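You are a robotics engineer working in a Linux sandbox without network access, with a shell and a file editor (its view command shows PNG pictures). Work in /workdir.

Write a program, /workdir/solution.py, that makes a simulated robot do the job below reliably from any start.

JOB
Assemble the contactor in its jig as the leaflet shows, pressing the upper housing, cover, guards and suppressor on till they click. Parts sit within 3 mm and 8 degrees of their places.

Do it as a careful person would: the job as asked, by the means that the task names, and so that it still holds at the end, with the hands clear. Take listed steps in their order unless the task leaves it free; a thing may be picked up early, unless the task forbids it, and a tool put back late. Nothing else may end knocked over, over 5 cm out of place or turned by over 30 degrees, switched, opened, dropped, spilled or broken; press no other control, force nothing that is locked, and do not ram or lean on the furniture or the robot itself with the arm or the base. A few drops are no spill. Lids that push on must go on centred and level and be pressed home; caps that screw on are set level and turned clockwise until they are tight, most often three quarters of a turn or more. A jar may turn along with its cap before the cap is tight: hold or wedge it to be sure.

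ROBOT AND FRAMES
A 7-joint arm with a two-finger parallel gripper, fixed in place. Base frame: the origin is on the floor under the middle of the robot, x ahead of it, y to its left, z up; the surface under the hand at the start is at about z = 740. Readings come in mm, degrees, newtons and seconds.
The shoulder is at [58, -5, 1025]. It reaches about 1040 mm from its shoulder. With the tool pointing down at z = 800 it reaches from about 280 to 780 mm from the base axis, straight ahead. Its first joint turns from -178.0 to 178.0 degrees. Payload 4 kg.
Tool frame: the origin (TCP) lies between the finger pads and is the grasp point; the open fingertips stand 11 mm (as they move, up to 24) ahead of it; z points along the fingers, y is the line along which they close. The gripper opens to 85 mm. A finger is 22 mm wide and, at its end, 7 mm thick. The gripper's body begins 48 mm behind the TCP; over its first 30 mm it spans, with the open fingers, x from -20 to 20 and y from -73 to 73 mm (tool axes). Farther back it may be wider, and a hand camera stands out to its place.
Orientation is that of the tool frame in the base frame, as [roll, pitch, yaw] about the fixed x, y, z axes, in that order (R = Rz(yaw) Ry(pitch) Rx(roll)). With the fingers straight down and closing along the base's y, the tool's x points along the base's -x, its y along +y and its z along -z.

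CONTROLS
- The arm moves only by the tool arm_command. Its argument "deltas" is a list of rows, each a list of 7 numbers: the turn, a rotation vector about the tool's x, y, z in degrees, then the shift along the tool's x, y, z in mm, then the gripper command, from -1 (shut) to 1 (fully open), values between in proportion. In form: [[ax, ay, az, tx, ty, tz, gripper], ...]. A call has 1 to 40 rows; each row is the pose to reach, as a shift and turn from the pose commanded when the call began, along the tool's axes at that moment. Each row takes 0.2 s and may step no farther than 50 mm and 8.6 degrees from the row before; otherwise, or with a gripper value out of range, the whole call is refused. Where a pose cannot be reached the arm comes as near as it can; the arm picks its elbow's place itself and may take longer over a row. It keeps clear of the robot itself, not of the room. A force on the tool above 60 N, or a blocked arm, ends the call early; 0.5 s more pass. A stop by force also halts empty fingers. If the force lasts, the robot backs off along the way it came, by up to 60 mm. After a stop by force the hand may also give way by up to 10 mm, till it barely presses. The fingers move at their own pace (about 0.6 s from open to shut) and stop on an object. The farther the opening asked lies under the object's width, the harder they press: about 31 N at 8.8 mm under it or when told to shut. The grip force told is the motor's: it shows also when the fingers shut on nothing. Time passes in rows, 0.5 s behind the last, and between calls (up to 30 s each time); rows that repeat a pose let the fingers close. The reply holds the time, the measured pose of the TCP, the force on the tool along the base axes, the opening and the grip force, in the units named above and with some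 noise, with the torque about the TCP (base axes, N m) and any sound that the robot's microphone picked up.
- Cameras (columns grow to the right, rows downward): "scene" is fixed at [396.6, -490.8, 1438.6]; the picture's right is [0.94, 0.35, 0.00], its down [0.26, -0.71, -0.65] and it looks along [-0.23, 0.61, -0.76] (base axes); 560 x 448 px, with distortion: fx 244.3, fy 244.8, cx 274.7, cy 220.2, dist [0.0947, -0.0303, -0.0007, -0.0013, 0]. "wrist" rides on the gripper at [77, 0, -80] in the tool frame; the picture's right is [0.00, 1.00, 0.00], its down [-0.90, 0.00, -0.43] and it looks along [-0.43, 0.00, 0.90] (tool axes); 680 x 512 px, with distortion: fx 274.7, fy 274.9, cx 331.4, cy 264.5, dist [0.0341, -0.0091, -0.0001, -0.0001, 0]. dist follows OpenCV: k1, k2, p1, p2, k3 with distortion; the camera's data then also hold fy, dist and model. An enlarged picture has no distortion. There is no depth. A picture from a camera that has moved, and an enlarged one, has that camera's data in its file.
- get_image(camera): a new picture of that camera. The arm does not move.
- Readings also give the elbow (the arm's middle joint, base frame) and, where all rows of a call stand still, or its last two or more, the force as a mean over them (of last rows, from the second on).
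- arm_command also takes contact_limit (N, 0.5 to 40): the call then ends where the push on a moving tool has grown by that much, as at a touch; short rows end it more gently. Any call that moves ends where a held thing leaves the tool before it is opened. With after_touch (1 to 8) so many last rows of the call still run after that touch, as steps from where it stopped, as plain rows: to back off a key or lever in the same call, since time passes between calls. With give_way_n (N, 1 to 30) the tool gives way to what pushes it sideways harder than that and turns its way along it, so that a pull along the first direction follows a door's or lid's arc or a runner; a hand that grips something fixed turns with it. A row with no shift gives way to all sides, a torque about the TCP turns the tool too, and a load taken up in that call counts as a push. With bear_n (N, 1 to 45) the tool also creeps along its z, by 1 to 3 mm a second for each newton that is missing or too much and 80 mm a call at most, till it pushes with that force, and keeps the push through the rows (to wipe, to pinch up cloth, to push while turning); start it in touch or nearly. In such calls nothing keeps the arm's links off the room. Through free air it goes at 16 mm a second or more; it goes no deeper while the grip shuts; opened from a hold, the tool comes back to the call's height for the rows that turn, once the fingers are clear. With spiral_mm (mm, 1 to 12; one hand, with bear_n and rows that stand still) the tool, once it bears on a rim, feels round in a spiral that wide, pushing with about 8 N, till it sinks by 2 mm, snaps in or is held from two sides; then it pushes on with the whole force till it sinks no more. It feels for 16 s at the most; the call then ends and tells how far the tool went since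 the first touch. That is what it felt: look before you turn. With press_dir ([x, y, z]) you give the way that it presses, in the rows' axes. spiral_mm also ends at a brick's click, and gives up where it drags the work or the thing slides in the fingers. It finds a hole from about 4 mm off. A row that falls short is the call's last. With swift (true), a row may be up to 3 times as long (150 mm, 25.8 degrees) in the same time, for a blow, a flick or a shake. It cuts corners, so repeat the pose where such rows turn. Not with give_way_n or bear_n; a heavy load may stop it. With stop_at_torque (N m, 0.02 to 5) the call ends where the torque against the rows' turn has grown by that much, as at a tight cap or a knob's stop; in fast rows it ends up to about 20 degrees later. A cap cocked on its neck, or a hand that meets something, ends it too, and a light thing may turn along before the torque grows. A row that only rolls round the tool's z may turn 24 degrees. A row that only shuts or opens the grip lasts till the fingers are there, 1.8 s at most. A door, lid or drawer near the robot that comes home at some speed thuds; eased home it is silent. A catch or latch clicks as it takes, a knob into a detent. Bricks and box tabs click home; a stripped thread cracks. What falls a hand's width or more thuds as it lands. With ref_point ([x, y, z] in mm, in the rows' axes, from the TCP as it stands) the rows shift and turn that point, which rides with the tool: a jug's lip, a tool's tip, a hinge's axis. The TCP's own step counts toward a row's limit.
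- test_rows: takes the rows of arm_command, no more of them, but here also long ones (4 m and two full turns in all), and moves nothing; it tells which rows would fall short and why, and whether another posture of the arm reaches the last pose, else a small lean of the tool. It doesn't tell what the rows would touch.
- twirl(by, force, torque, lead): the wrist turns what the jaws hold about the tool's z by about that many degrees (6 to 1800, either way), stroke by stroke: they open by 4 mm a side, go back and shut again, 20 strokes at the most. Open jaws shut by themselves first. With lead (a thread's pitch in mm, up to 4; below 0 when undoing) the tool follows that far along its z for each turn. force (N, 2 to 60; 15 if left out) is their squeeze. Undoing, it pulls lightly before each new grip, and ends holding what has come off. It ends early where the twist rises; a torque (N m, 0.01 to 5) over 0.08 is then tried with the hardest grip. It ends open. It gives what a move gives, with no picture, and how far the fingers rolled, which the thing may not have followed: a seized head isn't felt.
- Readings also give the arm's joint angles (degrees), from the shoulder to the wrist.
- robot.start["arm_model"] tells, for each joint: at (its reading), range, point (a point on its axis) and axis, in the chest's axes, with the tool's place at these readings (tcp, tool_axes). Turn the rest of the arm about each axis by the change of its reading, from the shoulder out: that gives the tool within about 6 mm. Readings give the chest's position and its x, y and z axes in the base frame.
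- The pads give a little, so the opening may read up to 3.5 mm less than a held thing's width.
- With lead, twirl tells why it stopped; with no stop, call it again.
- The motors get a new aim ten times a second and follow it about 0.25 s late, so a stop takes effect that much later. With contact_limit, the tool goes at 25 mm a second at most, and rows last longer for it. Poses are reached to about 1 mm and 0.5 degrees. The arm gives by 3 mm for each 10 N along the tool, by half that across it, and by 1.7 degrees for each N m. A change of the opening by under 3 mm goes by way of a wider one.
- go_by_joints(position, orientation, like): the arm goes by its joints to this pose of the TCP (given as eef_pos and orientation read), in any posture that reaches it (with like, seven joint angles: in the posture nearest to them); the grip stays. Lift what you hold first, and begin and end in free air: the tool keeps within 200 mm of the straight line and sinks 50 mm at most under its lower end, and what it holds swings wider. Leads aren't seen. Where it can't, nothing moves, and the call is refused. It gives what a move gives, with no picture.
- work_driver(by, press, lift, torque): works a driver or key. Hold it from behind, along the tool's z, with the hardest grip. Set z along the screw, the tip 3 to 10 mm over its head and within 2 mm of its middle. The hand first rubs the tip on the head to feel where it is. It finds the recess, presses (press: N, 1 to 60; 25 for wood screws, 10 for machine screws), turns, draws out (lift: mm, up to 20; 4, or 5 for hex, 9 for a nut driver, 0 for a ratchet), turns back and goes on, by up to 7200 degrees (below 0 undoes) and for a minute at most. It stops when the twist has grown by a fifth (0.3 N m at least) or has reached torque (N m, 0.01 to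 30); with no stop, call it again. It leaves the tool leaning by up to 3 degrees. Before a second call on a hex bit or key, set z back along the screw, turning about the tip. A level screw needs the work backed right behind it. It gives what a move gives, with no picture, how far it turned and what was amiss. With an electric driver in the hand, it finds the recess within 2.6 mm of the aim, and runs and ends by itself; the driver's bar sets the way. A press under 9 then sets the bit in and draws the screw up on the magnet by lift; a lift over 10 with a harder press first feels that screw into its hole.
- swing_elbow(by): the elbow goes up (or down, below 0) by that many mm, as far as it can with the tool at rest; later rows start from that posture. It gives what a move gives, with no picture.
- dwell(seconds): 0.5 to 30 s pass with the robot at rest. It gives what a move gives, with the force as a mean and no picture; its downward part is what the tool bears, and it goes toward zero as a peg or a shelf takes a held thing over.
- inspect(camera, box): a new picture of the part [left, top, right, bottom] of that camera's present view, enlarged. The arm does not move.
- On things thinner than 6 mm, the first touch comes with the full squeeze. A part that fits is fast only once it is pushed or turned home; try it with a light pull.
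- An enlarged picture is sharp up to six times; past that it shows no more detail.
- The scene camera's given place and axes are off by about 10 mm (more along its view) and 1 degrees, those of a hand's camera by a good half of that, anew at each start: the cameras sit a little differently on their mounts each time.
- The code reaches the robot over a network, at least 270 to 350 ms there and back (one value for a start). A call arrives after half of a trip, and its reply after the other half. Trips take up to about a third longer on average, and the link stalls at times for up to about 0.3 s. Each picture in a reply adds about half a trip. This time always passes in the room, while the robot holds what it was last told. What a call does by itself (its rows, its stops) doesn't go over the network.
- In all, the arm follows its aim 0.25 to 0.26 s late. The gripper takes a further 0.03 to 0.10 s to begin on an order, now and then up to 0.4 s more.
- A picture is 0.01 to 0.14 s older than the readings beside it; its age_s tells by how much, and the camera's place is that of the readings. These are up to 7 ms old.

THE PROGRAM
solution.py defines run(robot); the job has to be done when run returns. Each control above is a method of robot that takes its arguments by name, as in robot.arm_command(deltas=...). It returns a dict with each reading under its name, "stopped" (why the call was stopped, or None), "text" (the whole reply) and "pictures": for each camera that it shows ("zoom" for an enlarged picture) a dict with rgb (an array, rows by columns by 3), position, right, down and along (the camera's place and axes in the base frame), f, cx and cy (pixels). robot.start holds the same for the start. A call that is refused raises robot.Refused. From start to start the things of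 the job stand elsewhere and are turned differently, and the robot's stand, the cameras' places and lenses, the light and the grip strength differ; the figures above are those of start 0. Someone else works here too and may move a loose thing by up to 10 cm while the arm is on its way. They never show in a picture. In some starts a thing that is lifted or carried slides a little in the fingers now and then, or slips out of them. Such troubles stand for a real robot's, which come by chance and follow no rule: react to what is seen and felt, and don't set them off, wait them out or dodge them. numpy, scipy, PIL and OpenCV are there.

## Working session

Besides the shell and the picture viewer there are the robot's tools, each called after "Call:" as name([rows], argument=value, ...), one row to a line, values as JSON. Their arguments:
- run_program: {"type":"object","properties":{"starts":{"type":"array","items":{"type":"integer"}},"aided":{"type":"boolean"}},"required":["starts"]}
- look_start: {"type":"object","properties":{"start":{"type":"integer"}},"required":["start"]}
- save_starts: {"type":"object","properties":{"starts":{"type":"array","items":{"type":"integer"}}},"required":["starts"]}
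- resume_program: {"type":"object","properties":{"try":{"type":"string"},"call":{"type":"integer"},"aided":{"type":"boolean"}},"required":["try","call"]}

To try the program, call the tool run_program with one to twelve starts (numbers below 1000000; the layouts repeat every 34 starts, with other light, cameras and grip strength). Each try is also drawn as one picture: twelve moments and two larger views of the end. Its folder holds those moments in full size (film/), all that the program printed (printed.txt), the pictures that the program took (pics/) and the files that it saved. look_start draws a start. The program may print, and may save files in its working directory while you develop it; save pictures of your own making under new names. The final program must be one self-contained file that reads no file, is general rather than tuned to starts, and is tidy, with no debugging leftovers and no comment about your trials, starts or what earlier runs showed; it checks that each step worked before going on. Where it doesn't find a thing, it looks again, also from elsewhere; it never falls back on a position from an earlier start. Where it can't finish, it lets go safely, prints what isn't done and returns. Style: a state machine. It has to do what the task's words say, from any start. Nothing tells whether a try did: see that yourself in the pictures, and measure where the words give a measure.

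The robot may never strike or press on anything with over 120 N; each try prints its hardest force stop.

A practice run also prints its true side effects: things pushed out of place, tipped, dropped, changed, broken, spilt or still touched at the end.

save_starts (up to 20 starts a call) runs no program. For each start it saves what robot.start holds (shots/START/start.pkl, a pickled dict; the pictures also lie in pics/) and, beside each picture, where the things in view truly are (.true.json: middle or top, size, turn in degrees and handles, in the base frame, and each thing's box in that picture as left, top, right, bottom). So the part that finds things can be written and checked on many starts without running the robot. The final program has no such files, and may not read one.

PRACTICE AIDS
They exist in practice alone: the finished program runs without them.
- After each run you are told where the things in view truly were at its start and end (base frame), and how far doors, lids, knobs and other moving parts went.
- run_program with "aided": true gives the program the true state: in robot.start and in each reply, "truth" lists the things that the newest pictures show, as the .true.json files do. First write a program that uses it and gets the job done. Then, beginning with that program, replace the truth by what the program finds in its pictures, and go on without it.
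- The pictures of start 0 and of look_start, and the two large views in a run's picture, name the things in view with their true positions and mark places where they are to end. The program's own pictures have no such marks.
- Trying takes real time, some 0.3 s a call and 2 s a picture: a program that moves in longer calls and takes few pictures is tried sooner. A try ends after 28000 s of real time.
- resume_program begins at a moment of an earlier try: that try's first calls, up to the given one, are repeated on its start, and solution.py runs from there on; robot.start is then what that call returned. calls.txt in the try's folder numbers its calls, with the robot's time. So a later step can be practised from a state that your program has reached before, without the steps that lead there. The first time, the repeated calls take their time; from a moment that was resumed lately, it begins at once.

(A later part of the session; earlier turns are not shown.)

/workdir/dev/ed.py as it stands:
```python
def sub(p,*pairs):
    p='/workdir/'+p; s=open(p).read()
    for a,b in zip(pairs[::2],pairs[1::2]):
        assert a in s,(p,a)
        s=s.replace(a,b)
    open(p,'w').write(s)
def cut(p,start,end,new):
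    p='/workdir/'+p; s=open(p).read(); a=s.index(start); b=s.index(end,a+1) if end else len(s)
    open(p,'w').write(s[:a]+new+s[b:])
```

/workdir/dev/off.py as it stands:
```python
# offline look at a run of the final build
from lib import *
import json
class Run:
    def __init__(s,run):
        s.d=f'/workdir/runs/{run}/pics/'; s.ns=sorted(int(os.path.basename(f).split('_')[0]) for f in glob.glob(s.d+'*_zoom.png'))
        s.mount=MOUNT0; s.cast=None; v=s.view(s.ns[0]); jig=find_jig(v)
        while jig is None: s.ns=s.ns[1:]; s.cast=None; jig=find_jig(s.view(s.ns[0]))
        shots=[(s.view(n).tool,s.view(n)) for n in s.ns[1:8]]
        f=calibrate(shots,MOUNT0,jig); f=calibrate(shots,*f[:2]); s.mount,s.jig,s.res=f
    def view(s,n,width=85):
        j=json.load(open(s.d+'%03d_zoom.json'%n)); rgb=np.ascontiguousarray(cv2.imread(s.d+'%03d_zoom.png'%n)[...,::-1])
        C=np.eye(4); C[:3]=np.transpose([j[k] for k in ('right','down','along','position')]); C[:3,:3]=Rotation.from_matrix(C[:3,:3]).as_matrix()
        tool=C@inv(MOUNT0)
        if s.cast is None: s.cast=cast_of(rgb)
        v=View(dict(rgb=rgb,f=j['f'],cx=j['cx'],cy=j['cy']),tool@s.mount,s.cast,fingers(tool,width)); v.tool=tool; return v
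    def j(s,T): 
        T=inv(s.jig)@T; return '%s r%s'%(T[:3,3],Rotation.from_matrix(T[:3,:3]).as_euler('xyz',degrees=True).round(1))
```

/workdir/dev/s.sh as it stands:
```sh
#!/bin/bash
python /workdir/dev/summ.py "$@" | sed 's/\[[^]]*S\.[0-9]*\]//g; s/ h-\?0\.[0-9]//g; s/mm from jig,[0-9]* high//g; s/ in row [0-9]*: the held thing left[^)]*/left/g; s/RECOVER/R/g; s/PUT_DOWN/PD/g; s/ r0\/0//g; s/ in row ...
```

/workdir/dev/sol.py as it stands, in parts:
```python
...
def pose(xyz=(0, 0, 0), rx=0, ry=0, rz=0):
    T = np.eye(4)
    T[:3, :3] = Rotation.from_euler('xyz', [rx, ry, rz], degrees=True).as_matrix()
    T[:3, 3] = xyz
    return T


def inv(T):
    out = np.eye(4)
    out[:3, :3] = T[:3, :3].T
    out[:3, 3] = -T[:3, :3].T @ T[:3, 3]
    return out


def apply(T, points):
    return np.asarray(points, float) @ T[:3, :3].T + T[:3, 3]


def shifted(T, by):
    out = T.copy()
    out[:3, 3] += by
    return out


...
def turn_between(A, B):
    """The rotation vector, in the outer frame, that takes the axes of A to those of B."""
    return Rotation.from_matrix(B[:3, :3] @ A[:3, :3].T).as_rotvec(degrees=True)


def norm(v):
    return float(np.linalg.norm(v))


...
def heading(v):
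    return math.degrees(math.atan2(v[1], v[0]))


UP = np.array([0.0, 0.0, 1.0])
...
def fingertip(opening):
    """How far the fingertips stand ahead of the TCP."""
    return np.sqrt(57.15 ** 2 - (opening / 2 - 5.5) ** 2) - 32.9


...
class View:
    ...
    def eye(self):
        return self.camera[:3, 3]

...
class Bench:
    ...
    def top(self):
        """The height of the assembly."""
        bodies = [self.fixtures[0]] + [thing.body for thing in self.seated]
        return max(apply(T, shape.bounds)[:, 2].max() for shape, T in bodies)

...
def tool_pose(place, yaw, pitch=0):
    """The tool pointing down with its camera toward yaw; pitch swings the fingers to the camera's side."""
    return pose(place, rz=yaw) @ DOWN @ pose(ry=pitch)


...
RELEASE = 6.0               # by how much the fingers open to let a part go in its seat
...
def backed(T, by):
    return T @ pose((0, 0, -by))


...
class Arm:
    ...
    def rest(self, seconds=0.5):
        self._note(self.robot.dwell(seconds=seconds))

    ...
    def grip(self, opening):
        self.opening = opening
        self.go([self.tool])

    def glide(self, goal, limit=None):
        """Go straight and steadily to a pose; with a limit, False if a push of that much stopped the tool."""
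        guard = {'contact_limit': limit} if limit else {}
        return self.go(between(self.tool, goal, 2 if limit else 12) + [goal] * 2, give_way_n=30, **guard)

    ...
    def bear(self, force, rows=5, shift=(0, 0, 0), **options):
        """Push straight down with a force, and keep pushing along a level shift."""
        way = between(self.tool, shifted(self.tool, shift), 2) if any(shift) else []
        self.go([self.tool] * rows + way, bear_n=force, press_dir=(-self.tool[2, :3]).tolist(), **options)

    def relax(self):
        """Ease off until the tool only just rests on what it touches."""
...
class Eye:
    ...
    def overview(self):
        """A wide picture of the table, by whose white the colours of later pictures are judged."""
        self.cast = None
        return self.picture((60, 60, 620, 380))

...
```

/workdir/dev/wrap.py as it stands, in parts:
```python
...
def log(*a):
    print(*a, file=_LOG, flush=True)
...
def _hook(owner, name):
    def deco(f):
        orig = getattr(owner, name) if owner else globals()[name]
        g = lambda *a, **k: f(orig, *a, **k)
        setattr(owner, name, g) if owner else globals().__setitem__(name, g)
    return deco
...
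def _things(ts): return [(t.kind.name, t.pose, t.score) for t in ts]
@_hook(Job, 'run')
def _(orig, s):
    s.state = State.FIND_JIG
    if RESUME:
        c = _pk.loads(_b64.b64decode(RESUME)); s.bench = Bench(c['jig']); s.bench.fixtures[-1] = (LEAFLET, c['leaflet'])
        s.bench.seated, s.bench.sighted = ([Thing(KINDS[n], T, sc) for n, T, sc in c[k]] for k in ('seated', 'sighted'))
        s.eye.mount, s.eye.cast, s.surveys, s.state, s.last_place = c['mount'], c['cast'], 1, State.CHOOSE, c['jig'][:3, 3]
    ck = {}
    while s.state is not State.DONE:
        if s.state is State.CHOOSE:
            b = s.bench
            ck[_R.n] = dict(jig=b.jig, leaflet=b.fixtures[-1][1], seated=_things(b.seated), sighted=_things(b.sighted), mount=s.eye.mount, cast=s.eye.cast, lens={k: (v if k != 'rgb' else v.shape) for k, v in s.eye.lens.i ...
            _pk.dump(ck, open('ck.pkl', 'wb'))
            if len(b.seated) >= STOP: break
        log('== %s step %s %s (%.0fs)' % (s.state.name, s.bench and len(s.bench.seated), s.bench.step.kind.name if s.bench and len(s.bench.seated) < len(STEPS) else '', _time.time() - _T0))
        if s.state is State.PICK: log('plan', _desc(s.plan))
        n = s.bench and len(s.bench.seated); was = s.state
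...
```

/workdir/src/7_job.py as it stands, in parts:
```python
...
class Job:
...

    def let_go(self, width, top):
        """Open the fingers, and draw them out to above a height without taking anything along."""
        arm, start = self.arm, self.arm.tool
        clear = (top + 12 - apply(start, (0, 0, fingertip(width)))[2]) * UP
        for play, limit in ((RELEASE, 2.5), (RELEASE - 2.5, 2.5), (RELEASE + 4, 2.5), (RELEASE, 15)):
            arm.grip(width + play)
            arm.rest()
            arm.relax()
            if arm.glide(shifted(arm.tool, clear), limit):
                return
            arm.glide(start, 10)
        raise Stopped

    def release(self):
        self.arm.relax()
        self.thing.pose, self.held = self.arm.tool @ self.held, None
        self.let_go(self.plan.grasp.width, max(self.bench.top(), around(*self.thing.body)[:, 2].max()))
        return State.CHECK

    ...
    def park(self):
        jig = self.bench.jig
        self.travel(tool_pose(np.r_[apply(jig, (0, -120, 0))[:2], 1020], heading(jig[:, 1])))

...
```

```bash
cd /workdir && export OMP_NUM_THREADS=1 OPENBLAS_NUM_THREADS=1 && cd dev && python - <<'E'
from ed import *
cut('src/7_job.py',"    def let_go(self, width, top):","    def release(self):",'''    def let_go(self, width, top):
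        """Open the fingers, and draw them out to above a height; what clings to them is set back and shaken off."""
        arm, start = self.arm, self.arm.tool
        clear = top + 12 - apply(start, (0, 0, fingertip(width)))[2]
        for wider, limit in ((0, 2.5), (-2.5, 2.5), (4, 2.5), (2, 2.5), (10, 2.5), (8, 2.5), (0, 15)):
            arm.grip(width + RELEASE + wider)
            arm.rest()
            arm.relax()
            if all(arm.glide(shifted(arm.tool, rise * UP), limit) and arm.force[2] > -1.2 for rise in (5, clear - 5)):
                return
            arm.glide(start, 10)
        raise Stopped

''')
open('/workdir/dev/cling.py','w').write('''
@_hook(Job, 'run')
def _(orig, s):
    orig(s)
    arm, bench = s.arm, s.bench; thing = bench.seated[5]; rng = np.random.default_rng(_R.n + int(arm.tool[1, 3] * 10) % 1000)
    for i, h in enumerate([22, 22.5, 21.5, 23, 22, 24, 21, 22.5, 25, 22, 20, 23, 22, 26, 22.5, 18]):
        width = 54; tip = apply(thing.pose, (rng.uniform(-1, 1), rng.uniform(-.5, .5), h))
        tool = min([tool_pose(tip + fingertip(width) * UP, heading(thing.pose[:, 0]) + turn) for turn in (0, 180)], key=lambda T: norm(turn_between(T, arm.tool)))
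        log('== CYCLE', i, h); n = _R.n
        arm.opening = width + 12
        arm.glide(backed(tool, 14)); arm.glide(tool); arm.grip(0); arm.bear(10); arm.relax()
        log('tips at %.1f' % (apply(inv(thing.pose) @ arm.tool, (0, 0, fingertip(width)))[2])); n = _R.n
        s.let_go(width, bench.top() - 10)
        log('calls to let go', _R.n - n)
    s.park(); s.eye.overview()
''')
E
cd .. && python dev/build.py --tries 3 --limit 900 --stop 6 --extra dev/cling.py
```

```text
2178 lines
longest line 120
```

Call:
run_program(starts=[697,44,16,692,685,683], aided=true)

```text
start 697: the program ran to its end; ended at 232 s after 105 calls; force stops 0; side effects: none; picture: runs/044_start697/film.png
truly, at the start (base frame, mm): lower housing middle [383.0, 116.0, 763.0], turned -156.0 degrees; magnet core middle [677.0, 172.0, 755.0], turned 94.0 degrees; copper coil middle [696.0, 344.0, 751.0], turned 155.0 degrees; return spring middle [480.0, 13.0, 747.0], turned -151.0 degrees; contact carrier middle [682.0, 254.0, 757.0], turned 117.0 degrees; brass terminal middle [633.0, 153.0, 748.0], turned 160.0 degrees; brass terminal middle [398.0, 228.0, 748.0], turned 52.0 degrees; brass terminal middle [722.0, -134.0, 748.0], turned 162.0 degrees; brass terminal middle [701.0, -298.0, 748.0], turned -70.0 degrees; brass terminal middle [370.0, -71.0, 748.0], turned -5.0 degrees; brass terminal middle [424.0, -39.0, 748.0], turned -139.0 degrees; contact bridge middle [651.0, -252.0, 751.0], turned 107.0 degrees; contact bridge middle [620.0, -116.0, 751.0], turned -163.0 degrees; contact bridge middle [438.0, -119.0, 751.0], turned 142.0 degrees; upper housing middle [567.0, 248.0, 758.0], turned -89.0 degrees; arc cover middle [766.0, -258.0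, 755.0], turned -105.0 degrees
truly, at the end (base frame, mm): lower housing middle [595.0, 23.0, 773.0], turned 90.0 degrees; magnet core middle [677.0, 172.0, 755.0], turned 94.0 degrees; copper coil middle [696.0, 344.0, 751.0], turned 155.0 degrees; return spring middle [480.0, 13.0, 747.0], turned -151.0 degrees; contact carrier middle [682.0, 254.0, 757.0], turned 117.0 degrees; brass terminal middle [633.0, 153.0, 748.0], turned 160.0 degrees; brass terminal middle [398.0, 228.0, 748.0], turned 52.0 degrees; brass terminal middle [701.0, -298.0, 748.0], turned -70.0 degrees; brass terminal middle [370.0, -71.0, 748.0], turned -5.0 degrees; brass terminal middle [424.0, -39.0, 748.0], turned -139.0 degrees; contact bridge middle [651.0, -252.0, 751.0], turned 107.0 degrees; contact bridge middle [620.0, -116.0, 751.0], turned -163.0 degrees; contact bridge middle [438.0, -119.0, 751.0], turned 142.0 degrees; upper housing middle [567.0, 248.0, 758.0], turned -89.0 degrees; arc cover middle [766.0, -258.0, 755.0], turned -105.0 degrees; finger guard middle [348.0, -169.0, 749.0], turned 13.0 degrees
Traceback (most recent call last):
  File "solution.py", line 2160, in run
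    try: _J.run()
         ~~~~~~^^
  File "solution.py", line 2081, in <lambda>
    g = lambda *a, **k: f(orig, *a, **k)
                        ~^^^^^^^^^^^^^^^
  File "solution.py", line 2167, in _
    arm, bench = s.arm, s.bench; thing = bench.seated[5]; rng = np.random.default_rng(_R.n + int(arm.tool[1, 3] * 10) % 1000)
                                         ~~~~~~~~~~~~^^^
IndexError: list index out of range

dev: 1 seated, 105 calls, 303s

start 44: the program ran to its end; ended at 692 s after 350 calls; force stops 0; side effects: none; picture: runs/044_start44/film.png
truly, at the start (base frame, mm): lower housing middle [659.0, 251.0, 763.0], turned 171.0 degrees; magnet core middle [342.0, 250.0, 755.0], turned -162.0 degrees; copper coil middle [582.0, 154.0, 751.0], turned 102.0 degrees; return spring middle [780.0, 321.0, 747.0], turned -45.0 degrees; contact carrier middle [755.0, 188.0, 757.0], turned -25.0 degrees; brass terminal middle [498.0, 26.0, 748.0], turned -100.0 degrees; brass terminal middle [738.0, -39.0, 748.0], turned 38.0 degrees; brass terminal middle [603.0, -133.0, 748.0], turned -117.0 degrees; brass terminal middle [416.0, 72.0, 748.0], turned -54.0 degrees; brass terminal middle [446.0, -34.0, 748.0], turned -64.0 degrees; brass terminal middle [727.0, -153.0, 748.0], turned -68.0 degrees; contact bridge middle [641.0, -40.0, 751.0], turned 13.0 degrees; contact bridge middle [501.0, -29.0, 751.0], turned 25.0 degrees; contact bridge middle [799.0, -222.0, 751.0], turned -25.0 degrees; upper housing middle [508.0, 361.0, 758.0], turned -22.0 degrees; arc cover middle [870.0, -235.0, 755.0], turned 129.0 degrees
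truly, at the end (base frame, mm): lower housing middle [645.0, 74.0, 773.0], turned 90.0 degrees; copper coil middle [646.0, 73.0, 775.0], turned 90.0 degrees; contact carrier middle [645.0, 74.0, 805.0], turned -90.0 degrees; brass terminal middle [498.0, 26.0, 748.0], turned -100.0 degrees; brass terminal middle [603.0, -133.0, 748.0], turned -117.0 degrees; brass terminal middle [416.0, 72.0, 748.0], turned -54.0 degrees; brass terminal middle [446.0, -34.0, 748.0], turned -64.0 degrees; contact bridge middle [641.0, -40.0, 751.0], turned 13.0 degrees; contact bridge middle [501.0, -29.0, 751.0], turned 25.0 degrees; upper housing middle [645.0, 74.0, 804.0], turned 90.0 degrees; arc cover middle [870.0, -235.0, 755.0], turned 129.0 degrees; finger guard middle [718.0, -207.0, 749.0], turned 82.0 degrees; finger guard middle [551.0, 36.0, 749.0], turned -21.0 degrees; surge suppressor middle [805.0, -11.0, 750.0], turned 76.0 degrees; leaflet middle [932.0, 73.0, 873.0], turned -90.0 degrees
dev: 6 seated, 350 calls, 714s

start 16: the program ran to its end; ended at 705 s after 356 calls; force stops 0; side effects: none; picture: runs/044_start16/film.png
truly, at the start (base frame, mm): lower housing middle [577.0, 242.0, 763.0], turned -63.0 degrees; magnet core middle [519.0, -34.0, 755.0], turned -115.0 degrees; copper coil middle [716.0, 354.0, 751.0], turned 74.0 degrees; return spring middle [380.0, 363.0, 747.0], turned -46.0 degrees; contact carrier middle [657.0, 422.0, 757.0], turned -159.0 degrees; brass terminal middle [386.0, 161.0, 748.0], turned -150.0 degrees; brass terminal middle [504.0, -136.0, 748.0], turned -110.0 degrees; brass terminal middle [722.0, -33.0, 748.0], turned 13.0 degrees; brass terminal middle [640.0, -230.0, 748.0], turned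 122.0 degrees; brass terminal middle [579.0, -282.0, 748.0], turned -47.0 degrees; brass terminal middle [435.0, -1.0, 748.0], turned -109.0 degrees; contact bridge middle [730.0, -263.0, 751.0], turned 2.0 degrees; contact bridge middle [508.0, 85.0, 751.0], turned 89.0 degrees; contact bridge middle [445.0, -239.0, 751.0], turned -65.0 degrees; upper housing middle [697.0, 155.0, 758.0], turned 98.0 degrees; arc cover middle [677.0, -129.0, 755.0], turned -149.0 degrees
truly, at the end (base frame, mm): lower housing middle [595.0, 74.0, 773.0], turned -90.0 degrees; copper coil middle [596.0, 74.0, 775.0], turned 90.0 degrees; contact carrier middle [596.0, 74.0, 805.0], turned -90.0 degrees; brass terminal middle [386.0, 161.0, 748.0], turned -150.0 degrees; brass terminal middle [504.0, -136.0, 748.0], turned -110.0 degrees; brass terminal middle [722.0, -33.0, 748.0], turned 13.0 degrees; brass terminal middle [640.0, -230.0, 748.0], turned 122.0 degrees; brass terminal middle [579.0, -282.0, 748.0], turned -47.0 degrees; brass terminal middle [435.0, -1.0, 748.0], turned -109.0 degrees; contact bridge middle [730.0, -263.0, 751.0], turned 2.0 degrees; contact bridge middle [508.0, 85.0, 751.0], turned 89.0 degrees; contact bridge middle [445.0, -239.0, 751.0], turned -65.0 degrees; upper housing middle [595.0, 74.0, 804.0], turned 90.0 degrees; arc cover middle [677.0, -129.0, 755.0], turned -149.0 degrees; finger guard middle [571.0, -111.0, 749.0], turned 161.0 degrees; finger guard middle [776.0, -150.0, 749.0], turned -20.0 degrees
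dev: 6 seated, 356 calls, 728s

start 692: the program ran to its end; ended at 688 s after 339 calls; force stops 0; side effects: none; picture: runs/044_start692/film.png
truly, at the start (base frame, mm): lower housing middle [648.0, 475.0, 763.0], turned -91.0 degrees; magnet core middle [552.0, 381.0, 755.0], turned 137.0 degrees; copper coil middle [734.0, 413.0, 751.0], turned -116.0 degrees; return spring middle [449.0, 85.0, 747.0], turned 43.0 degrees; contact carrier middle [342.0, 238.0, 757.0], turned 16.0 degrees; brass terminal middle [509.0, 217.0, 748.0], turned 153.0 degrees; brass terminal middle [545.0, 52.0, 748.0], turned 102.0 degrees; brass terminal middle [437.0, 280.0, 748.0], turned -135.0 degrees; brass terminal middle [706.0, -99.0, 748.0], turned 45.0 degrees; brass terminal middle [452.0, 180.0, 748.0], turned -63.0 degrees; brass terminal middle [376.0, 128.0, 748.0], turned -7.0 degrees; contact bridge middle [688.0, -33.0, 751.0], turned -173.0 degrees; contact bridge middle [587.0, -166.0, 751.0], turned 121.0 degrees; contact bridge middle [494.0, 23.0, 751.0], turned -58.0 degrees; upper housing middle [344.0, 359.0, 758.0], turned 66.0 degrees; arc cover middle [653.0, 42.0, 755.0], turned -82.0 degrees
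truly, at the end (base frame, mm): lower housing middle [595.0, 174.0, 773.0], turned -90.0 degrees; copper coil middle [595.0, 174.0, 775.0], turned -89.0 degrees; contact carrier middle [595.0, 173.0, 805.0], turned -89.0 degrees; brass terminal middle [509.0, 217.0, 748.0], turned 153.0 degrees; brass terminal middle [545.0, 52.0, 748.0], turned 102.0 degrees; brass terminal middle [437.0, 280.0, 748.0], turned -135.0 degrees; brass terminal middle [706.0, -99.0, 748.0], turned 45.0 degrees; brass terminal middle [452.0, 180.0, 748.0], turned -63.0 degrees; brass terminal middle [376.0, 128.0, 748.0], turned -7.0 degrees; contact bridge middle [688.0, -33.0, 751.0], turned -173.0 degrees; contact bridge middle [587.0, -166.0, 751.0], turned 121.0 degrees; contact bridge middle [494.0, 23.0, 751.0], turned -58.0 degrees; upper housing middle [595.0, 174.0, 804.0], turned 90.0 degrees; arc cover middle [653.0, 42.0, 755.0], turned -82.0 degrees; finger guard middle [688.0, 104.0, 749.0], turned -92.0 degrees; finger guard middle [618.0, -41.0, 749.0], turned -125.0 degrees
dev: 6 seated, 339 calls, 672s

start 685: the program ran to its end; ended at 780 s after 387 calls; force stops 0; side effects: none; picture: runs/044_start685/film.png
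truly, at the start (base frame, mm): lower housing middle [652.0, 234.0, 763.0], turned -54.0 degrees; magnet core middle [476.0, 279.0, 755.0], turned 107.0 degrees; copper coil middle [316.0, 69.0, 751.0], turned 123.0 degrees; return spring middle [490.0, -79.0, 747.0], turned 116.0 degrees; contact carrier middle [522.0, 117.0, 757.0], turned -54.0 degrees; brass terminal middle [597.0, 86.0, 748.0], turned 13.0 degrees; brass terminal middle [356.0, -178.0, 748.0], turned -13.0 degrees; brass terminal middle [742.0, -340.0, 748.0], turned 34.0 degrees; brass terminal middle [669.0, -327.0, 748.0], turned 86.0 degrees; brass terminal middle [612.0, -217.0, 748.0], turned 4.0 degrees; brass terminal middle [729.0, -215.0, 748.0], turned 178.0 degrees; contact bridge middle [496.0, 28.0, 751.0], turned -77.0 degrees; contact bridge middle [657.0, -147.0, 751.0], turned -41.0 degrees; contact bridge middle [698.0, -269.0, 751.0], turned -152.0 degrees; upper housing middle [676.0, 90.0, 758.0], turned 116.0 degrees; arc cover middle [539.0, -169.0, 755.0], turned 74.0 degrees
truly, at the end (base frame, mm): lower housing middle [596.0, -27.0, 773.0], turned -90.0 degrees; copper coil middle [596.0, -27.0, 775.0], turned 90.0 degrees; contact carrier middle [596.0, -27.0, 805.0], turned -90.0 degrees; brass terminal middle [597.0, 86.0, 748.0], turned 13.0 degrees; brass terminal middle [356.0, -178.0, 748.0], turned -13.0 degrees; brass terminal middle [742.0, -340.0, 748.0], turned 34.0 degrees; brass terminal middle [669.0, -327.0, 748.0], turned 86.0 degrees; brass terminal middle [612.0, -217.0, 748.0], turned 4.0 degrees; brass terminal middle [729.0, -215.0, 748.0], turned 178.0 degrees; contact bridge middle [496.0, 28.0, 751.0], turned -77.0 degrees; contact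 bridge middle [657.0, -147.0, 751.0], turned -41.0 degrees; contact bridge middle [698.0, -269.0, 751.0], turned -152.0 degrees; upper housing middle [596.0, -27.0, 804.0], turned 90.0 degrees; arc cover middle [539.0, -169.0, 755.0], turned 74.0 degrees; finger guard middle [585.0, -363.0, 749.0], turned 156.0 degrees; finger guard middle [380.0, -323.0, 749.0], turned -47.0 degrees
dev: 6 seated, 387 calls, 788s

start 683: the program ran to its end; ended at 704 s after 349 calls; force stops 0; side effects: none; picture: runs/044_start683/film.png
truly, at the start (base frame, mm): lower housing middle [442.0, 57.0, 763.0], turned 58.0 degrees; magnet core middle [663.0, 411.0, 755.0], turned -16.0 degrees; copper coil middle [394.0, 417.0, 751.0], turned -39.0 degrees; return spring middle [433.0, 299.0, 747.0], turned 113.0 degrees; contact carrier middle [539.0, 297.0, 757.0], turned -93.0 degrees; brass terminal middle [382.0, -18.0, 748.0], turned 151.0 degrees; brass terminal middle [742.0, -138.0, 748.0], turned 27.0 degrees; brass terminal middle [474.0, 220.0, 748.0], turned -23.0 degrees; brass terminal middle [817.0, -185.0, 748.0], turned 56.0 degrees; brass terminal middle [533.0, 15.0, 748.0], turned -36.0 degrees; brass terminal middle [687.0, 181.0, 748.0], turned 37.0 degrees; contact bridge middle [717.0, 58.0, 751.0], turned -16.0 degrees; contact bridge middle [477.0, 180.0, 751.0], turned 4.0 degrees; contact bridge middle [486.0, -195.0, 751.0], turned -45.0 degrees; upper housing middle [661.0, 277.0, 758.0], turned -110.0 degrees; arc cover middle [698.0, -29.0, 755.0], turned 102.0 degrees
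truly, at the end (base frame, mm): lower housing middle [595.0, 124.0, 773.0], turned 90.0 degrees; copper coil middle [595.0, 124.0, 775.0], turned -90.0 degrees; contact carrier middle [595.0, 123.0, 805.0], turned -90.0 degrees; brass terminal middle [382.0, -18.0, 748.0], turned 151.0 degrees; brass terminal middle [742.0, -138.0, 748.0], turned 27.0 degrees; brass terminal middle [474.0, 220.0, 748.0], turned -23.0 degrees; brass terminal middle [817.0, -185.0, 748.0], turned 56.0 degrees; brass terminal middle [533.0, 15.0, 748.0], turned -36.0 degrees; brass terminal middle [687.0, 181.0, 748.0], turned 37.0 degrees; contact bridge middle [717.0, 58.0, 751.0], turned -16.0 degrees; contact bridge middle [477.0, 180.0, 751.0], turned 4.0 degrees; contact bridge middle [486.0, -195.0, 751.0], turned -45.0 degrees; upper housing middle [595.0, 124.0, 804.0], turned -90.0 degrees; arc cover middle [698.0, -29.0, 755.0], turned 102.0 degrees; finger guard middle [547.0, -216.0, 749.0], turned 99.0 degrees; finger guard middle [441.0, -57.0, 749.0], turned 18.0 degrees
dev: 6 seated, 349 calls, 711s
```

```bash
cd /workdir; for s in 44 16 692 685 683; do dev/s.sh 044_start$s | cut -c1-400; grep "^tips at\|^calls to" runs/044_start$s/log.txt | awk '{printf "%s%s", $NF, (NR%2?":":" ")}'; echo; done; dev/s.sh 044_start697 | cut -c1-600; grep "^==\|^studied\|^   core\|^relocated" runs/044_start697/log.txt | tail -22 | cut -c1-170; grep -m3 "^   core\|^studied" runs/043_start697/log.txt
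```

```text
## 044_start44 lowe SURVEY low.63; core; coil; spri spr.73; carr; uppe snap || left:  b10 b10 b10 b10 b10 b10 b10 b10 b10 b10 b10 b10 b10 b10 b10 b10
22.6:4 22.7:4 21.5:4 23.7:4 22.1:4 23.8:4 21.0:4 22.9:4 25.8:4 21.9:4 20.7:4 23.3:4 21.6:4 26.0:4 22.6:4 18.3:4 
## 044_start16 lowe SURVEY low.63; core; coil; spri spr.79; carr; uppe snap || left:  b10 b10 b10 b10 b10 b10 b10 b10 b10 b10 b10 b10 b10 b10 b10 b10
22.9:4 22.8:4 21.1:4 23.2:4 22.6:4 24.1:4 21.0:4 23.3:4 25.5:4 22.4:4 20.2:4 23.5:4 21.6:4 26.2:4 22.8:4 18.6:4 
## 044_start692 lowe SURVEY; core; coil; spri spr.76; carr; uppe snap || left:  b10 b10 b10 b10 b10 b10 b10 b10 b10 b10 b10 b10 b10 b10 b10 b10
22.4:4 22.4:4 21.1:4 23.5:4 21.6:4 24.2:4 21.0:4 22.7:4 25.4:4 21.6:4 20.0:4 23.3:4 22.3:4 25.7:4 23.2:4 18.0:4 
## 044_start685 lowe SURVEY low.64 low.37 SEEK low.63; core; coil; spri spr.75 h1.0; carr; uppe snap || left:  b10 b10 b10 b10 b10 b10 b10 b10 b10 b10 b10 b10 b10 b10 b10 b10
22.8:4 22.9:8 22.2:4 23.2:4 22.5:4 24.3:4 21.4:4 22.4:4 25.5:4 23.5:4 20.8:4 22.8:4 21.7:8 25.6:4 23.0:4 17.8:4 
## 044_start683 lowe SURVEY h1.0; core; coil; spri spr.78 b10; carr; uppe SEEK snap || left:  b10 b10 b10 b10 b10 b10 b10 b10 b10 b10 b10 b10 b10 b10 b10 b10
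22.1:4 22.7:4 21.4:4 23.6:4 21.8:8 24.6:4 21.2:4 22.3:4 24.9:4 21.7:4 20.9:4 23.2:4 22.3:4 26.3:4 22.2:4 18.0:4 
## 044_start697 lowe SURVEY || left:  SEEK cor.00 cor.00
== FIND_JIG step None  (0s)
== CALIBRATE step 0 lower housing (10s)
== SURVEY step 0 lower housing (52s)
   core 1 
== CHOOSE step 0 lower housing (189s)
== MEASURE step 0 lower housing (189s)
relocated lower housing 0.63 [382.51 116.37 739.93] r[ 0.1  0.  24.3] moved [ 0.23 -0.14  0.03] truth-est [ 0.5 -0.3  0.1] yaw -0.3 tilt 0
== PICK step 0 lower housing (208s)
== AIM step 0 lower housing (216s)
== INSERT step 0 lower housing (223s)
== RELEASE step 0 lower housing (237s)
== CHECK step 0 lower housing (243s)
== CHOOSE step 1 core (246s)
== SEEK step 1 core (246s)
   core 1 
== CHOOSE step 1 core (251s)
== STUDY step 1 core (251s)
studied core 0.00 rest 0 tilt 0 [382.29 116.48 772.94] at [382.29 116.48 757.94] 50 truth-est [294.7  55.5 -17.9] yaw -86.0 tilt 0 8s
== CHOOSE step 1 core (274s)
== STUDY step 1 core (274s)
studied core 0.00 rest 0 tilt 0 [594.93  23.04 815.17] at [594.93  23.04 800.17] 50 truth-est [ 82.1 149.  -60.2] yaw -86.0 tilt 0 7s
== CHOOSE step 1 core (303s)
   core 1 0.44[677,172 r0]
studied core 0.63 rest 0 tilt 0 [677.28 172.27 754.53] at [677.23 172.28 754.96] 22 truth-est [-0.3 -0.3  0.5] yaw -0.3 tilt 0 8s
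studied spring 0.76 rest 0 tilt 0 [480.38  13.25 746.8 ] at [479.44  13.22 746.97] 19 truth-est [-0.4 -0.3  0.2] yaw 31.8 tilt 0 4s
```

```bash
cd /workdir && export OMP_NUM_THREADS=1 OPENBLAS_NUM_THREADS=1 && python dev/build.py --final && cp solution.py dev/final_045.py && wc solution.py && diff dev/final_041.py solution.py
```

```text
2026 lines
longest line 120
  2025  12684 102822 solution.py
835a836
>     play: float             # how far off the middle of its seat the part may be aimed
838,839c839,840
< def step(name, host, xyz, entry, turn=0, click=False, berth=0):
<     return Step(KINDS[name], host, pose(xyz, rz=turn), entry, click, berth)
---
> def step(name, host, xyz, entry, turn=0, click=False, berth=0, play=0):
>     return Step(KINDS[name], host, pose(xyz, rz=turn), entry, click, berth, play)
842,843c843,847
< STEPS = [step('lower housing', None, (0, 0, 10), 10), step('core', 0, (0, 0, 3), 43), step('coil', 1, (0, 0, 10), 20),
<          step('spring', 2, (0, 0, 19), 4), step('carrier', 0, (0, 0, 38.5), 8),
---
> STEPS = [step('lower housing', None, (0, 0, 10), 10),
>          step('core', 0, (0, 0, 3), 43, play=0.5),
>          step('coil', 1, (0, 0, 10), 20, play=0.5),
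>          step('spring', 2, (0, 0, 19), 4, play=0.6),
>          step('carrier', 0, (0, 0, 38.5), 8),
978,979c982,985
<         """Where the next part goes."""
<         return self.host()[1] @ self.step.seat
---
>         """Where the next part goes; its play is used to keep the stack over the middle of the jig."""
>         T = self.host()[1] @ self.step.seat
>         inward = np.r_[self.jig[:2, 3] - T[:2, 3], 0]
>         return shifted(T, unit(inward) * min(norm(inward), self.step.play))
1923c1929
<         """Open the fingers, and draw them out to above a height without taking anything along."""
---
>         """Open the fingers, and draw them out to above a height; what clings to them is set back and shaken off."""
1925,1927c1931,1933
<         clear = (top + 12 - apply(start, (0, 0, fingertip(width)))[2]) * UP
<         for play, limit in ((RELEASE, 2.5), (RELEASE - 2.5, 2.5), (RELEASE + 4, 2.5), (RELEASE, 15)):
<             arm.grip(width + play)
---
>         clear = top + 12 - apply(start, (0, 0, fingertip(width)))[2]
>         for wider, limit in ((0, 2.5), (-2.5, 2.5), (4, 2.5), (2, 2.5), (10, 2.5), (8, 2.5), (0, 15)):
>             arm.grip(width + RELEASE + wider)
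1930c1936
<             if arm.glide(shifted(arm.tool, clear), limit):
---
>             if all(arm.glide(shifted(arm.tool, rise * UP), limit) and arm.force[2] > -1.2 for rise in (5, clear - 5)):
```

Call:
run_program(starts=[1037,1035,1053,1024,1028])

```text
start 1037: the program ran to its end; ended at 1137 s after 545 calls; force stops 0; side effects: none; picture: runs/045_start1037/film.png
truly, at the start (base frame, mm): lower housing middle [383.0, 116.0, 763.0], turned -156.0 degrees; magnet core middle [677.0, 173.0, 755.0], turned 94.0 degrees; copper coil middle [696.0, 345.0, 751.0], turned 155.0 degrees; return spring middle [480.0, 14.0, 747.0], turned -151.0 degrees; contact carrier middle [682.0, 254.0, 757.0], turned 117.0 degrees; brass terminal middle [632.0, 153.0, 748.0], turned 160.0 degrees; brass terminal middle [397.0, 228.0, 748.0], turned 52.0 degrees; brass terminal middle [722.0, -134.0, 748.0], turned 162.0 degrees; brass terminal middle [701.0, -298.0, 748.0], turned -70.0 degrees; brass terminal middle [370.0, -71.0, 748.0], turned -5.0 degrees; brass terminal middle [424.0, -39.0, 748.0], turned -139.0 degrees; contact bridge middle [652.0, -252.0, 751.0], turned 107.0 degrees; contact bridge middle [620.0, -115.0, 751.0], turned -163.0 degrees; contact bridge middle [438.0, -119.0, 751.0], turned 142.0 degrees; upper housing middle [567.0, 249.0, 758.0], turned -89.0 degrees; arc cover middle [766.0, -258.0, 755.0], turned -105.0 degrees
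truly, at the end (base frame, mm): lower housing middle [595.0, 23.0, 773.0], turned 90.0 degrees; brass terminal middle [595.0, 50.0, 819.0], turned 91.0 degrees; brass terminal middle [610.0, 50.0, 819.0], turned 90.0 degrees; brass terminal middle [581.0, -4.0, 819.0], turned -90.0 degrees; brass terminal middle [611.0, -4.0, 819.0], turned -90.0 degrees; brass terminal middle [580.0, 50.0, 819.0], turned 90.0 degrees; brass terminal middle [595.0, -4.0, 819.0], turned -90.0 degrees; upper housing middle [595.0, 23.0, 804.0], turned -90.0 degrees; arc cover middle [595.0, 23.0, 831.0], turned -90.0 degrees; finger guard middle [595.0, 58.0, 826.0], turned 90.0 degrees; finger guard middle [596.0, -12.0, 826.0], turned -90.0 degrees; surge suppressor middle [595.0, 23.0, 851.0], turned -89.0 degrees; leaflet middle [882.0, 23.0, 873.0], turned -90.0 degrees
The contactor is assembled.

start 1035: the program ran to its end; ended at 1120 s after 547 calls; force stops 0; side effects: none; picture: runs/045_start1035/film.png
truly, at the start (base frame, mm): lower housing middle [391.0, 231.0, 763.0], turned -71.0 degrees; magnet core middle [452.0, 1.0, 755.0], turned 106.0 degrees; copper coil middle [462.0, 200.0, 751.0], turned -178.0 degrees; return spring middle [557.0, 198.0, 747.0], turned -13.0 degrees; contact carrier middle [620.0, 279.0, 757.0], turned -6.0 degrees; brass terminal middle [495.0, 82.0, 748.0], turned 165.0 degrees; brass terminal middle [430.0, -277.0, 748.0], turned 69.0 degrees; brass terminal middle [650.0, -104.0, 748.0], turned -43.0 degrees; brass terminal middle [408.0, 65.0, 748.0], turned 32.0 degrees; brass terminal middle [437.0, -70.0, 748.0], turned -95.0 degrees; contact bridge middle [772.0, -233.0, 751.0], turned -4.0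 degrees; upper housing middle [714.0, 112.0, 758.0], turned -82.0 degrees; arc cover middle [552.0, -108.0, 755.0], turned 100.0 degrees; finger guard middle [690.0, -309.0, 749.0], turned 63.0 degrees; finger guard middle [526.0, -311.0, 749.0], turned 139.0 degrees; surge suppressor middle [618.0, 163.0, 750.0], turned -45.0 degrees
truly, at the end (base frame, mm): lower housing middle [595.0, 23.0, 773.0], turned -90.0 degrees; brass terminal middle [610.0, -4.0, 819.0], turned -90.0 degrees; brass terminal middle [595.0, 50.0, 819.0], turned 90.0 degrees; brass terminal middle [580.0, -4.0, 819.0], turned -90.0 degrees; brass terminal middle [611.0, 50.0, 819.0], turned 90.0 degrees; brass terminal middle [595.0, -4.0, 819.0], turned -90.0 degrees; brass terminal middle [580.0, 50.0, 819.0], turned 90.0 degrees; upper housing middle [595.0, 23.0, 804.0], turned -90.0 degrees; arc cover middle [595.0, 23.0, 831.0], turned 90.0 degrees; finger guard middle [596.0, -12.0, 826.0], turned -90.0 degrees; finger guard middle [595.0, 58.0, 826.0], turned -90.0 degrees; surge suppressor middle [595.0, 23.0, 851.0], turned -89.0 degrees; leaflet middle [882.0, 23.0, 873.0], turned -90.0 degrees
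The contactor is assembled.

start 1053: the program ran to its end; ended at 1178 s after 573 calls; force stops 0; side effects: none; picture: runs/045_start1053/film.png
truly, at the start (base frame, mm): lower housing middle [281.0, 563.0, 763.0], turned -20.0 degrees; magnet core middle [352.0, 776.0, 755.0], turned 156.0 degrees; copper coil middle [197.0, 759.0, 751.0], turned -121.0 degrees; return spring middle [505.0, 469.0, 747.0], turned -73.0 degrees; contact carrier middle [339.0, 633.0, 757.0], turned 111.0 degrees; brass terminal middle [252.0, 457.0, 748.0], turned -94.0 degrees; brass terminal middle [573.0, 382.0, 748.0], turned -62.0 degrees; brass terminal middle [601.0, 437.0, 748.0], turned 48.0 degrees; brass terminal middle [290.0, 405.0, 748.0], turned -162.0 degrees; brass terminal middle [371.0, 379.0, 748.0], turned -64.0 degrees; brass terminal middle [684.0, 484.0, 748.0], turned 76.0 degrees; contact bridge middle [566.0, 459.0, 751.0], turned -122.0 degrees; contact bridge middle [414.0, 426.0, 751.0], turned -122.0 degrees; contact bridge middle [423.0, 250.0, 751.0], turned -58.0 degrees; upper housing middle [453.0, 695.0, 758.0], turned 0.0 degrees; arc cover middle [609.0, 517.0, 755.0], turned -133.0 degrees
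truly, at the end (base frame, mm): lower housing middle [440.0, 544.0, 773.0], turned -45.0 degrees; brass terminal middle [410.0, 552.0, 819.0], turned 135.0 degrees; brass terminal middle [460.0, 524.0, 819.0], turned -45.0 degrees; brass terminal middle [432.0, 573.0, 819.0], turned 135.0 degrees; brass terminal middle [421.0, 563.0, 819.0], turned 136.0 degrees; brass terminal middle [449.0, 514.0, 819.0], turned -45.0 degrees; brass terminal middle [470.0, 535.0, 819.0], turned -45.0 degrees; upper housing middle [440.0, 544.0, 804.0], turned -45.0 degrees; arc cover middle [440.0, 544.0, 831.0], turned -45.0 degrees; finger guard middle [465.0, 519.0, 826.0], turned -45.0 degrees; finger guard middle [415.0, 568.0, 826.0], turned -45.0 degrees; surge suppressor middle [440.0, 544.0, 851.0], turned -45.0 degrees; leaflet middle [643.0, 746.0, 873.0], turned -45.0 degrees
The contactor is assembled.

start 1024: the program ran to its end; ended at 1229 s after 579 calls; force stops 0; side effects: none; picture: runs/045_start1024/film.png
truly, at the start (base frame, mm): lower housing middle [497.0, 304.0, 763.0], turned -52.0 degrees; magnet core middle [401.0, -19.0, 755.0], turned -14.0 degrees; copper coil middle [647.0, 86.0, 751.0], turned 119.0 degrees; return spring middle [531.0, 79.0, 747.0], turned 16.0 degrees; contact carrier middle [647.0, 167.0, 757.0], turned -3.0 degrees; brass terminal middle [574.0, -384.0, 748.0], turned 13.0 degrees; brass terminal middle [776.0, -352.0, 748.0], turned 4.0 degrees; brass terminal middle [710.0, 85.0, 748.0], turned -53.0 degrees; brass terminal middle [725.0, -203.0, 748.0], turned -127.0 degrees; brass terminal middle [674.0, -121.0, 748.0], turned 109.0 degrees; brass terminal middle [530.0, -100.0, 748.0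], turned -94.0 degrees; contact bridge middle [367.0, -347.0, 751.0], turned -168.0 degrees; contact bridge middle [633.0, -213.0, 751.0], turned 31.0 degrees; contact bridge middle [468.0, -67.0, 751.0], turned -16.0 degrees; upper housing middle [429.0, 142.0, 758.0], turned 128.0 degrees; arc cover middle [728.0, -272.0, 755.0], turned -40.0 degrees
truly, at the end (base frame, mm): lower housing middle [595.0, -27.0, 773.0], turned -90.0 degrees; brass terminal middle [611.0, 0.0, 819.0], turned 90.0 degrees; brass terminal middle [610.0, -54.0, 819.0], turned -90.0 degrees; brass terminal middle [581.0, 0.0, 819.0], turned 90.0 degrees; brass terminal middle [595.0, -54.0, 819.0], turned -90.0 degrees; brass terminal middle [596.0, 0.0, 819.0], turned 90.0 degrees; brass terminal middle [580.0, -54.0, 819.0], turned -90.0 degrees; upper housing middle [595.0, -27.0, 804.0], turned 90.0 degrees; arc cover middle [595.0, -27.0, 831.0], turned 90.0 degrees; finger guard middle [595.0, -62.0, 826.0], turned 90.0 degrees; finger guard middle [595.0, 8.0, 826.0], turned 90.0 degrees; surge suppressor middle [595.0, -27.0, 851.0], turned -90.0 degrees; leaflet middle [882.0, -27.0, 873.0], turned -90.0 degrees
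The contactor is assembled.

start 1028: the program ran to its end; ended at 1130 s after 530 calls; force stops 0; side effects: none; picture: runs/045_start1028/film.png
truly, at the start (base frame, mm): lower housing middle [484.0, -16.0, 763.0], turned 101.0 degrees; magnet core middle [588.0, 364.0, 755.0], turned 1.0 degrees; copper coil middle [488.0, 272.0, 751.0], turned -115.0 degrees; return spring middle [492.0, 74.0, 747.0], turned -118.0 degrees; contact carrier middle [674.0, 279.0, 757.0], turned -177.0 degrees; brass terminal middle [456.0, 126.0, 748.0], turned 160.0 degrees; brass terminal middle [582.0, -267.0, 748.0], turned 79.0 degrees; brass terminal middle [470.0, -99.0, 748.0], turned -116.0 degrees; brass terminal middle [557.0, 215.0, 748.0], turned -16.0 degrees; brass terminal middle [579.0, -45.0, 748.0], turned 134.0 degrees; brass terminal middle [641.0, 153.0, 748.0], turned -142.0 degrees; contact bridge middle [587.0, -111.0, 751.0], turned 78.0 degrees; contact bridge middle [741.0, -54.0, 751.0], turned 142.0 degrees; contact bridge middle [715.0, 20.0, 751.0], turned 90.0 degrees; upper housing middle [726.0, 148.0, 758.0], turned 119.0 degrees; arc cover middle [384.0, 135.0, 755.0], turned -13.0 degrees
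truly, at the end (base frame, mm): lower housing middle [595.0, 73.0, 773.0], turned 90.0 degrees; brass terminal middle [580.0, 46.0, 819.0], turned -90.0 degrees; brass terminal middle [611.0, 100.0, 819.0], turned 90.0 degrees; brass terminal middle [595.0, 46.0, 819.0], turned -90.0 degrees; brass terminal middle [610.0, 46.0, 819.0], turned -90.0 degrees; brass terminal middle [595.0, 100.0, 819.0], turned 91.0 degrees; brass terminal middle [580.0, 100.0, 819.0], turned 90.0 degrees; upper housing middle [595.0, 73.0, 804.0], turned -90.0 degrees; arc cover middle [595.0, 73.0, 831.0], turned -90.0 degrees; finger guard middle [595.0, 108.0, 826.0], turned -89.0 degrees; finger guard middle [595.0, 38.0, 826.0], turned -90.0 degrees; surge suppressor middle [595.0, 73.0, 851.0], turned -90.0 degrees; leaflet middle [882.0, 73.0, 873.0], turned -90.0 degrees
The contactor is assembled.
```

```bash
cd /workdir/dev && export OMP_NUM_THREADS=1 OPENBLAS_NUM_THREADS=1 && cat hid.py && python hid.py 045_start1037 045_start1035 045_start1053 045_start1024 045_start1028; grep -n -i -A6 "finger guard" ../solution.py | head -60
```

```text
from off import *
import sys
for run in sys.argv[1:]:
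    r=Run(run)
    calls=[l.split() for l in open(f'/workdir/runs/{run}/calls.txt')]
    t=[float(c[1]) for c in calls]
    odd=[' '.join(c) for c in calls if len(c)>4]
    longd=[(c[0],round(t[i]-t[i-1],1),calls[i+1][3]) for i,c in enumerate(calls[:-1]) if c[3]=='dwell' and t[i]-t[i-1]>1.72]
    seats=[]
    for s in STEPS: seats.append((r.jig if s.host is None else seats[s.host])@s.seat)
    over=[]
    for n in r.ns[18:]:
        j=json.load(open(r.d+'%03d_zoom.json'%n)); C=np.eye(4); C[:3]=np.transpose([j[k] for k in ('right','down','along','position')]); tool=C@inv(MOUNT0)
        p=apply(inv(r.jig),tool[:3,3])
        if abs(p[0])<62 and abs(p[1])<45 and p[2]<215: over.append(n)
    print(run,'long dwells',longd,odd[:5],'views over jig',len(over))
    V={n:r.view(n) for n in over}; out=[]; ims=[]; start=0
    for k in (1,2,3,4,12,13,14):
        if k>=12: start=0
        kind=STEPS[k].kind; fixed=[(JIG,r.jig)]+[(STEPS[i].kind.shape,seats[i]) for i in range(k)]
        c=over[max(start,2*k-1):2*k+2+len(over)-38] if k<12 else over[29:30+len(over)-38]
        f=[(polish([V[n]],kind,seats[k],(4,4,0.3,0.5,0.5,10),fixed,grade,stride=1),n) for n in c]
        th,n=max(f,key=lambda x:x[0].score); start=over.index(n); d=inv(seats[k])@th.pose
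        out.append('%s %.2f %.1fmm %.0fd'%(kind.name,th.score,norm(d[:3,3]),heading(d[:,0])))
        if k in (3,14):
            c3=apply(seats[4 if k==14 else 3],(0,0,25 if k==14 else 0)); v=V[n]; u=v.project(c3); h=(30 if k==14 else 22)*v.scale(c3)
            im=(255*(v.rgb[...,::-1]/255.)**0.7).astype(np.uint8)
            cv2.imwrite(f'/workdir/pics/hid_{k:02d}_{run[9:]}.png',cv2.resize(im,(300,226),interpolation=cv2.INTER_AREA))
    print('   ','; '.join(out),flush=True)
045_start1037 long dwells [] [] views over jig 38
    core 0.67 0.5mm 0d; coil 0.81 0.4mm 0d; spring 0.76 1.4mm 0d; carrier 0.75 0.3mm -1d; bridge 0.67 0.4mm -0d; bridge 0.71 0.6mm -1d; bridge 0.72 0.5mm -0d
045_start1035 long dwells [] [] views over jig 38
    core 0.65 1.1mm 0d; coil 0.78 1.4mm 0d; spring 0.75 0.4mm 0d; carrier 0.76 0.5mm 0d; bridge 0.69 0.6mm 0d; bridge 0.71 0.5mm 0d; bridge 0.83 0.4mm 0d
045_start1053 long dwells [] [] views over jig 38
    core 0.66 0.4mm -0d; coil 0.82 0.6mm -0d; spring 0.78 0.5mm 0d; carrier 0.77 1.1mm -0d; bridge 0.70 0.9mm -0d; bridge 0.73 0.8mm 0d; bridge 0.84 0.7mm -0d
045_start1024 long dwells [('456', 1.8, 'arm_command'), ('496', 1.9, 'arm_command')] [] views over jig 38
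    core 0.68 1.0mm -0d; coil 0.71 1.8mm -0d; spring 0.75 1.5mm -0d; carrier 0.71 0.6mm -0d; bridge 0.65 0.9mm -0d; bridge 0.72 0.6mm 1d; bridge 0.80 0.4mm 0d
045_start1028 long dwells [] [] views over jig 38
    core 0.65 1.5mm -0d; coil 0.77 1.6mm -0d; spring 0.76 1.6mm -0d; carrier 0.72 1.0mm -0d; bridge 0.68 2.1mm 1d; bridge 0.70 1.3mm 1d; bridge 0.72 1.4mm 0d
```

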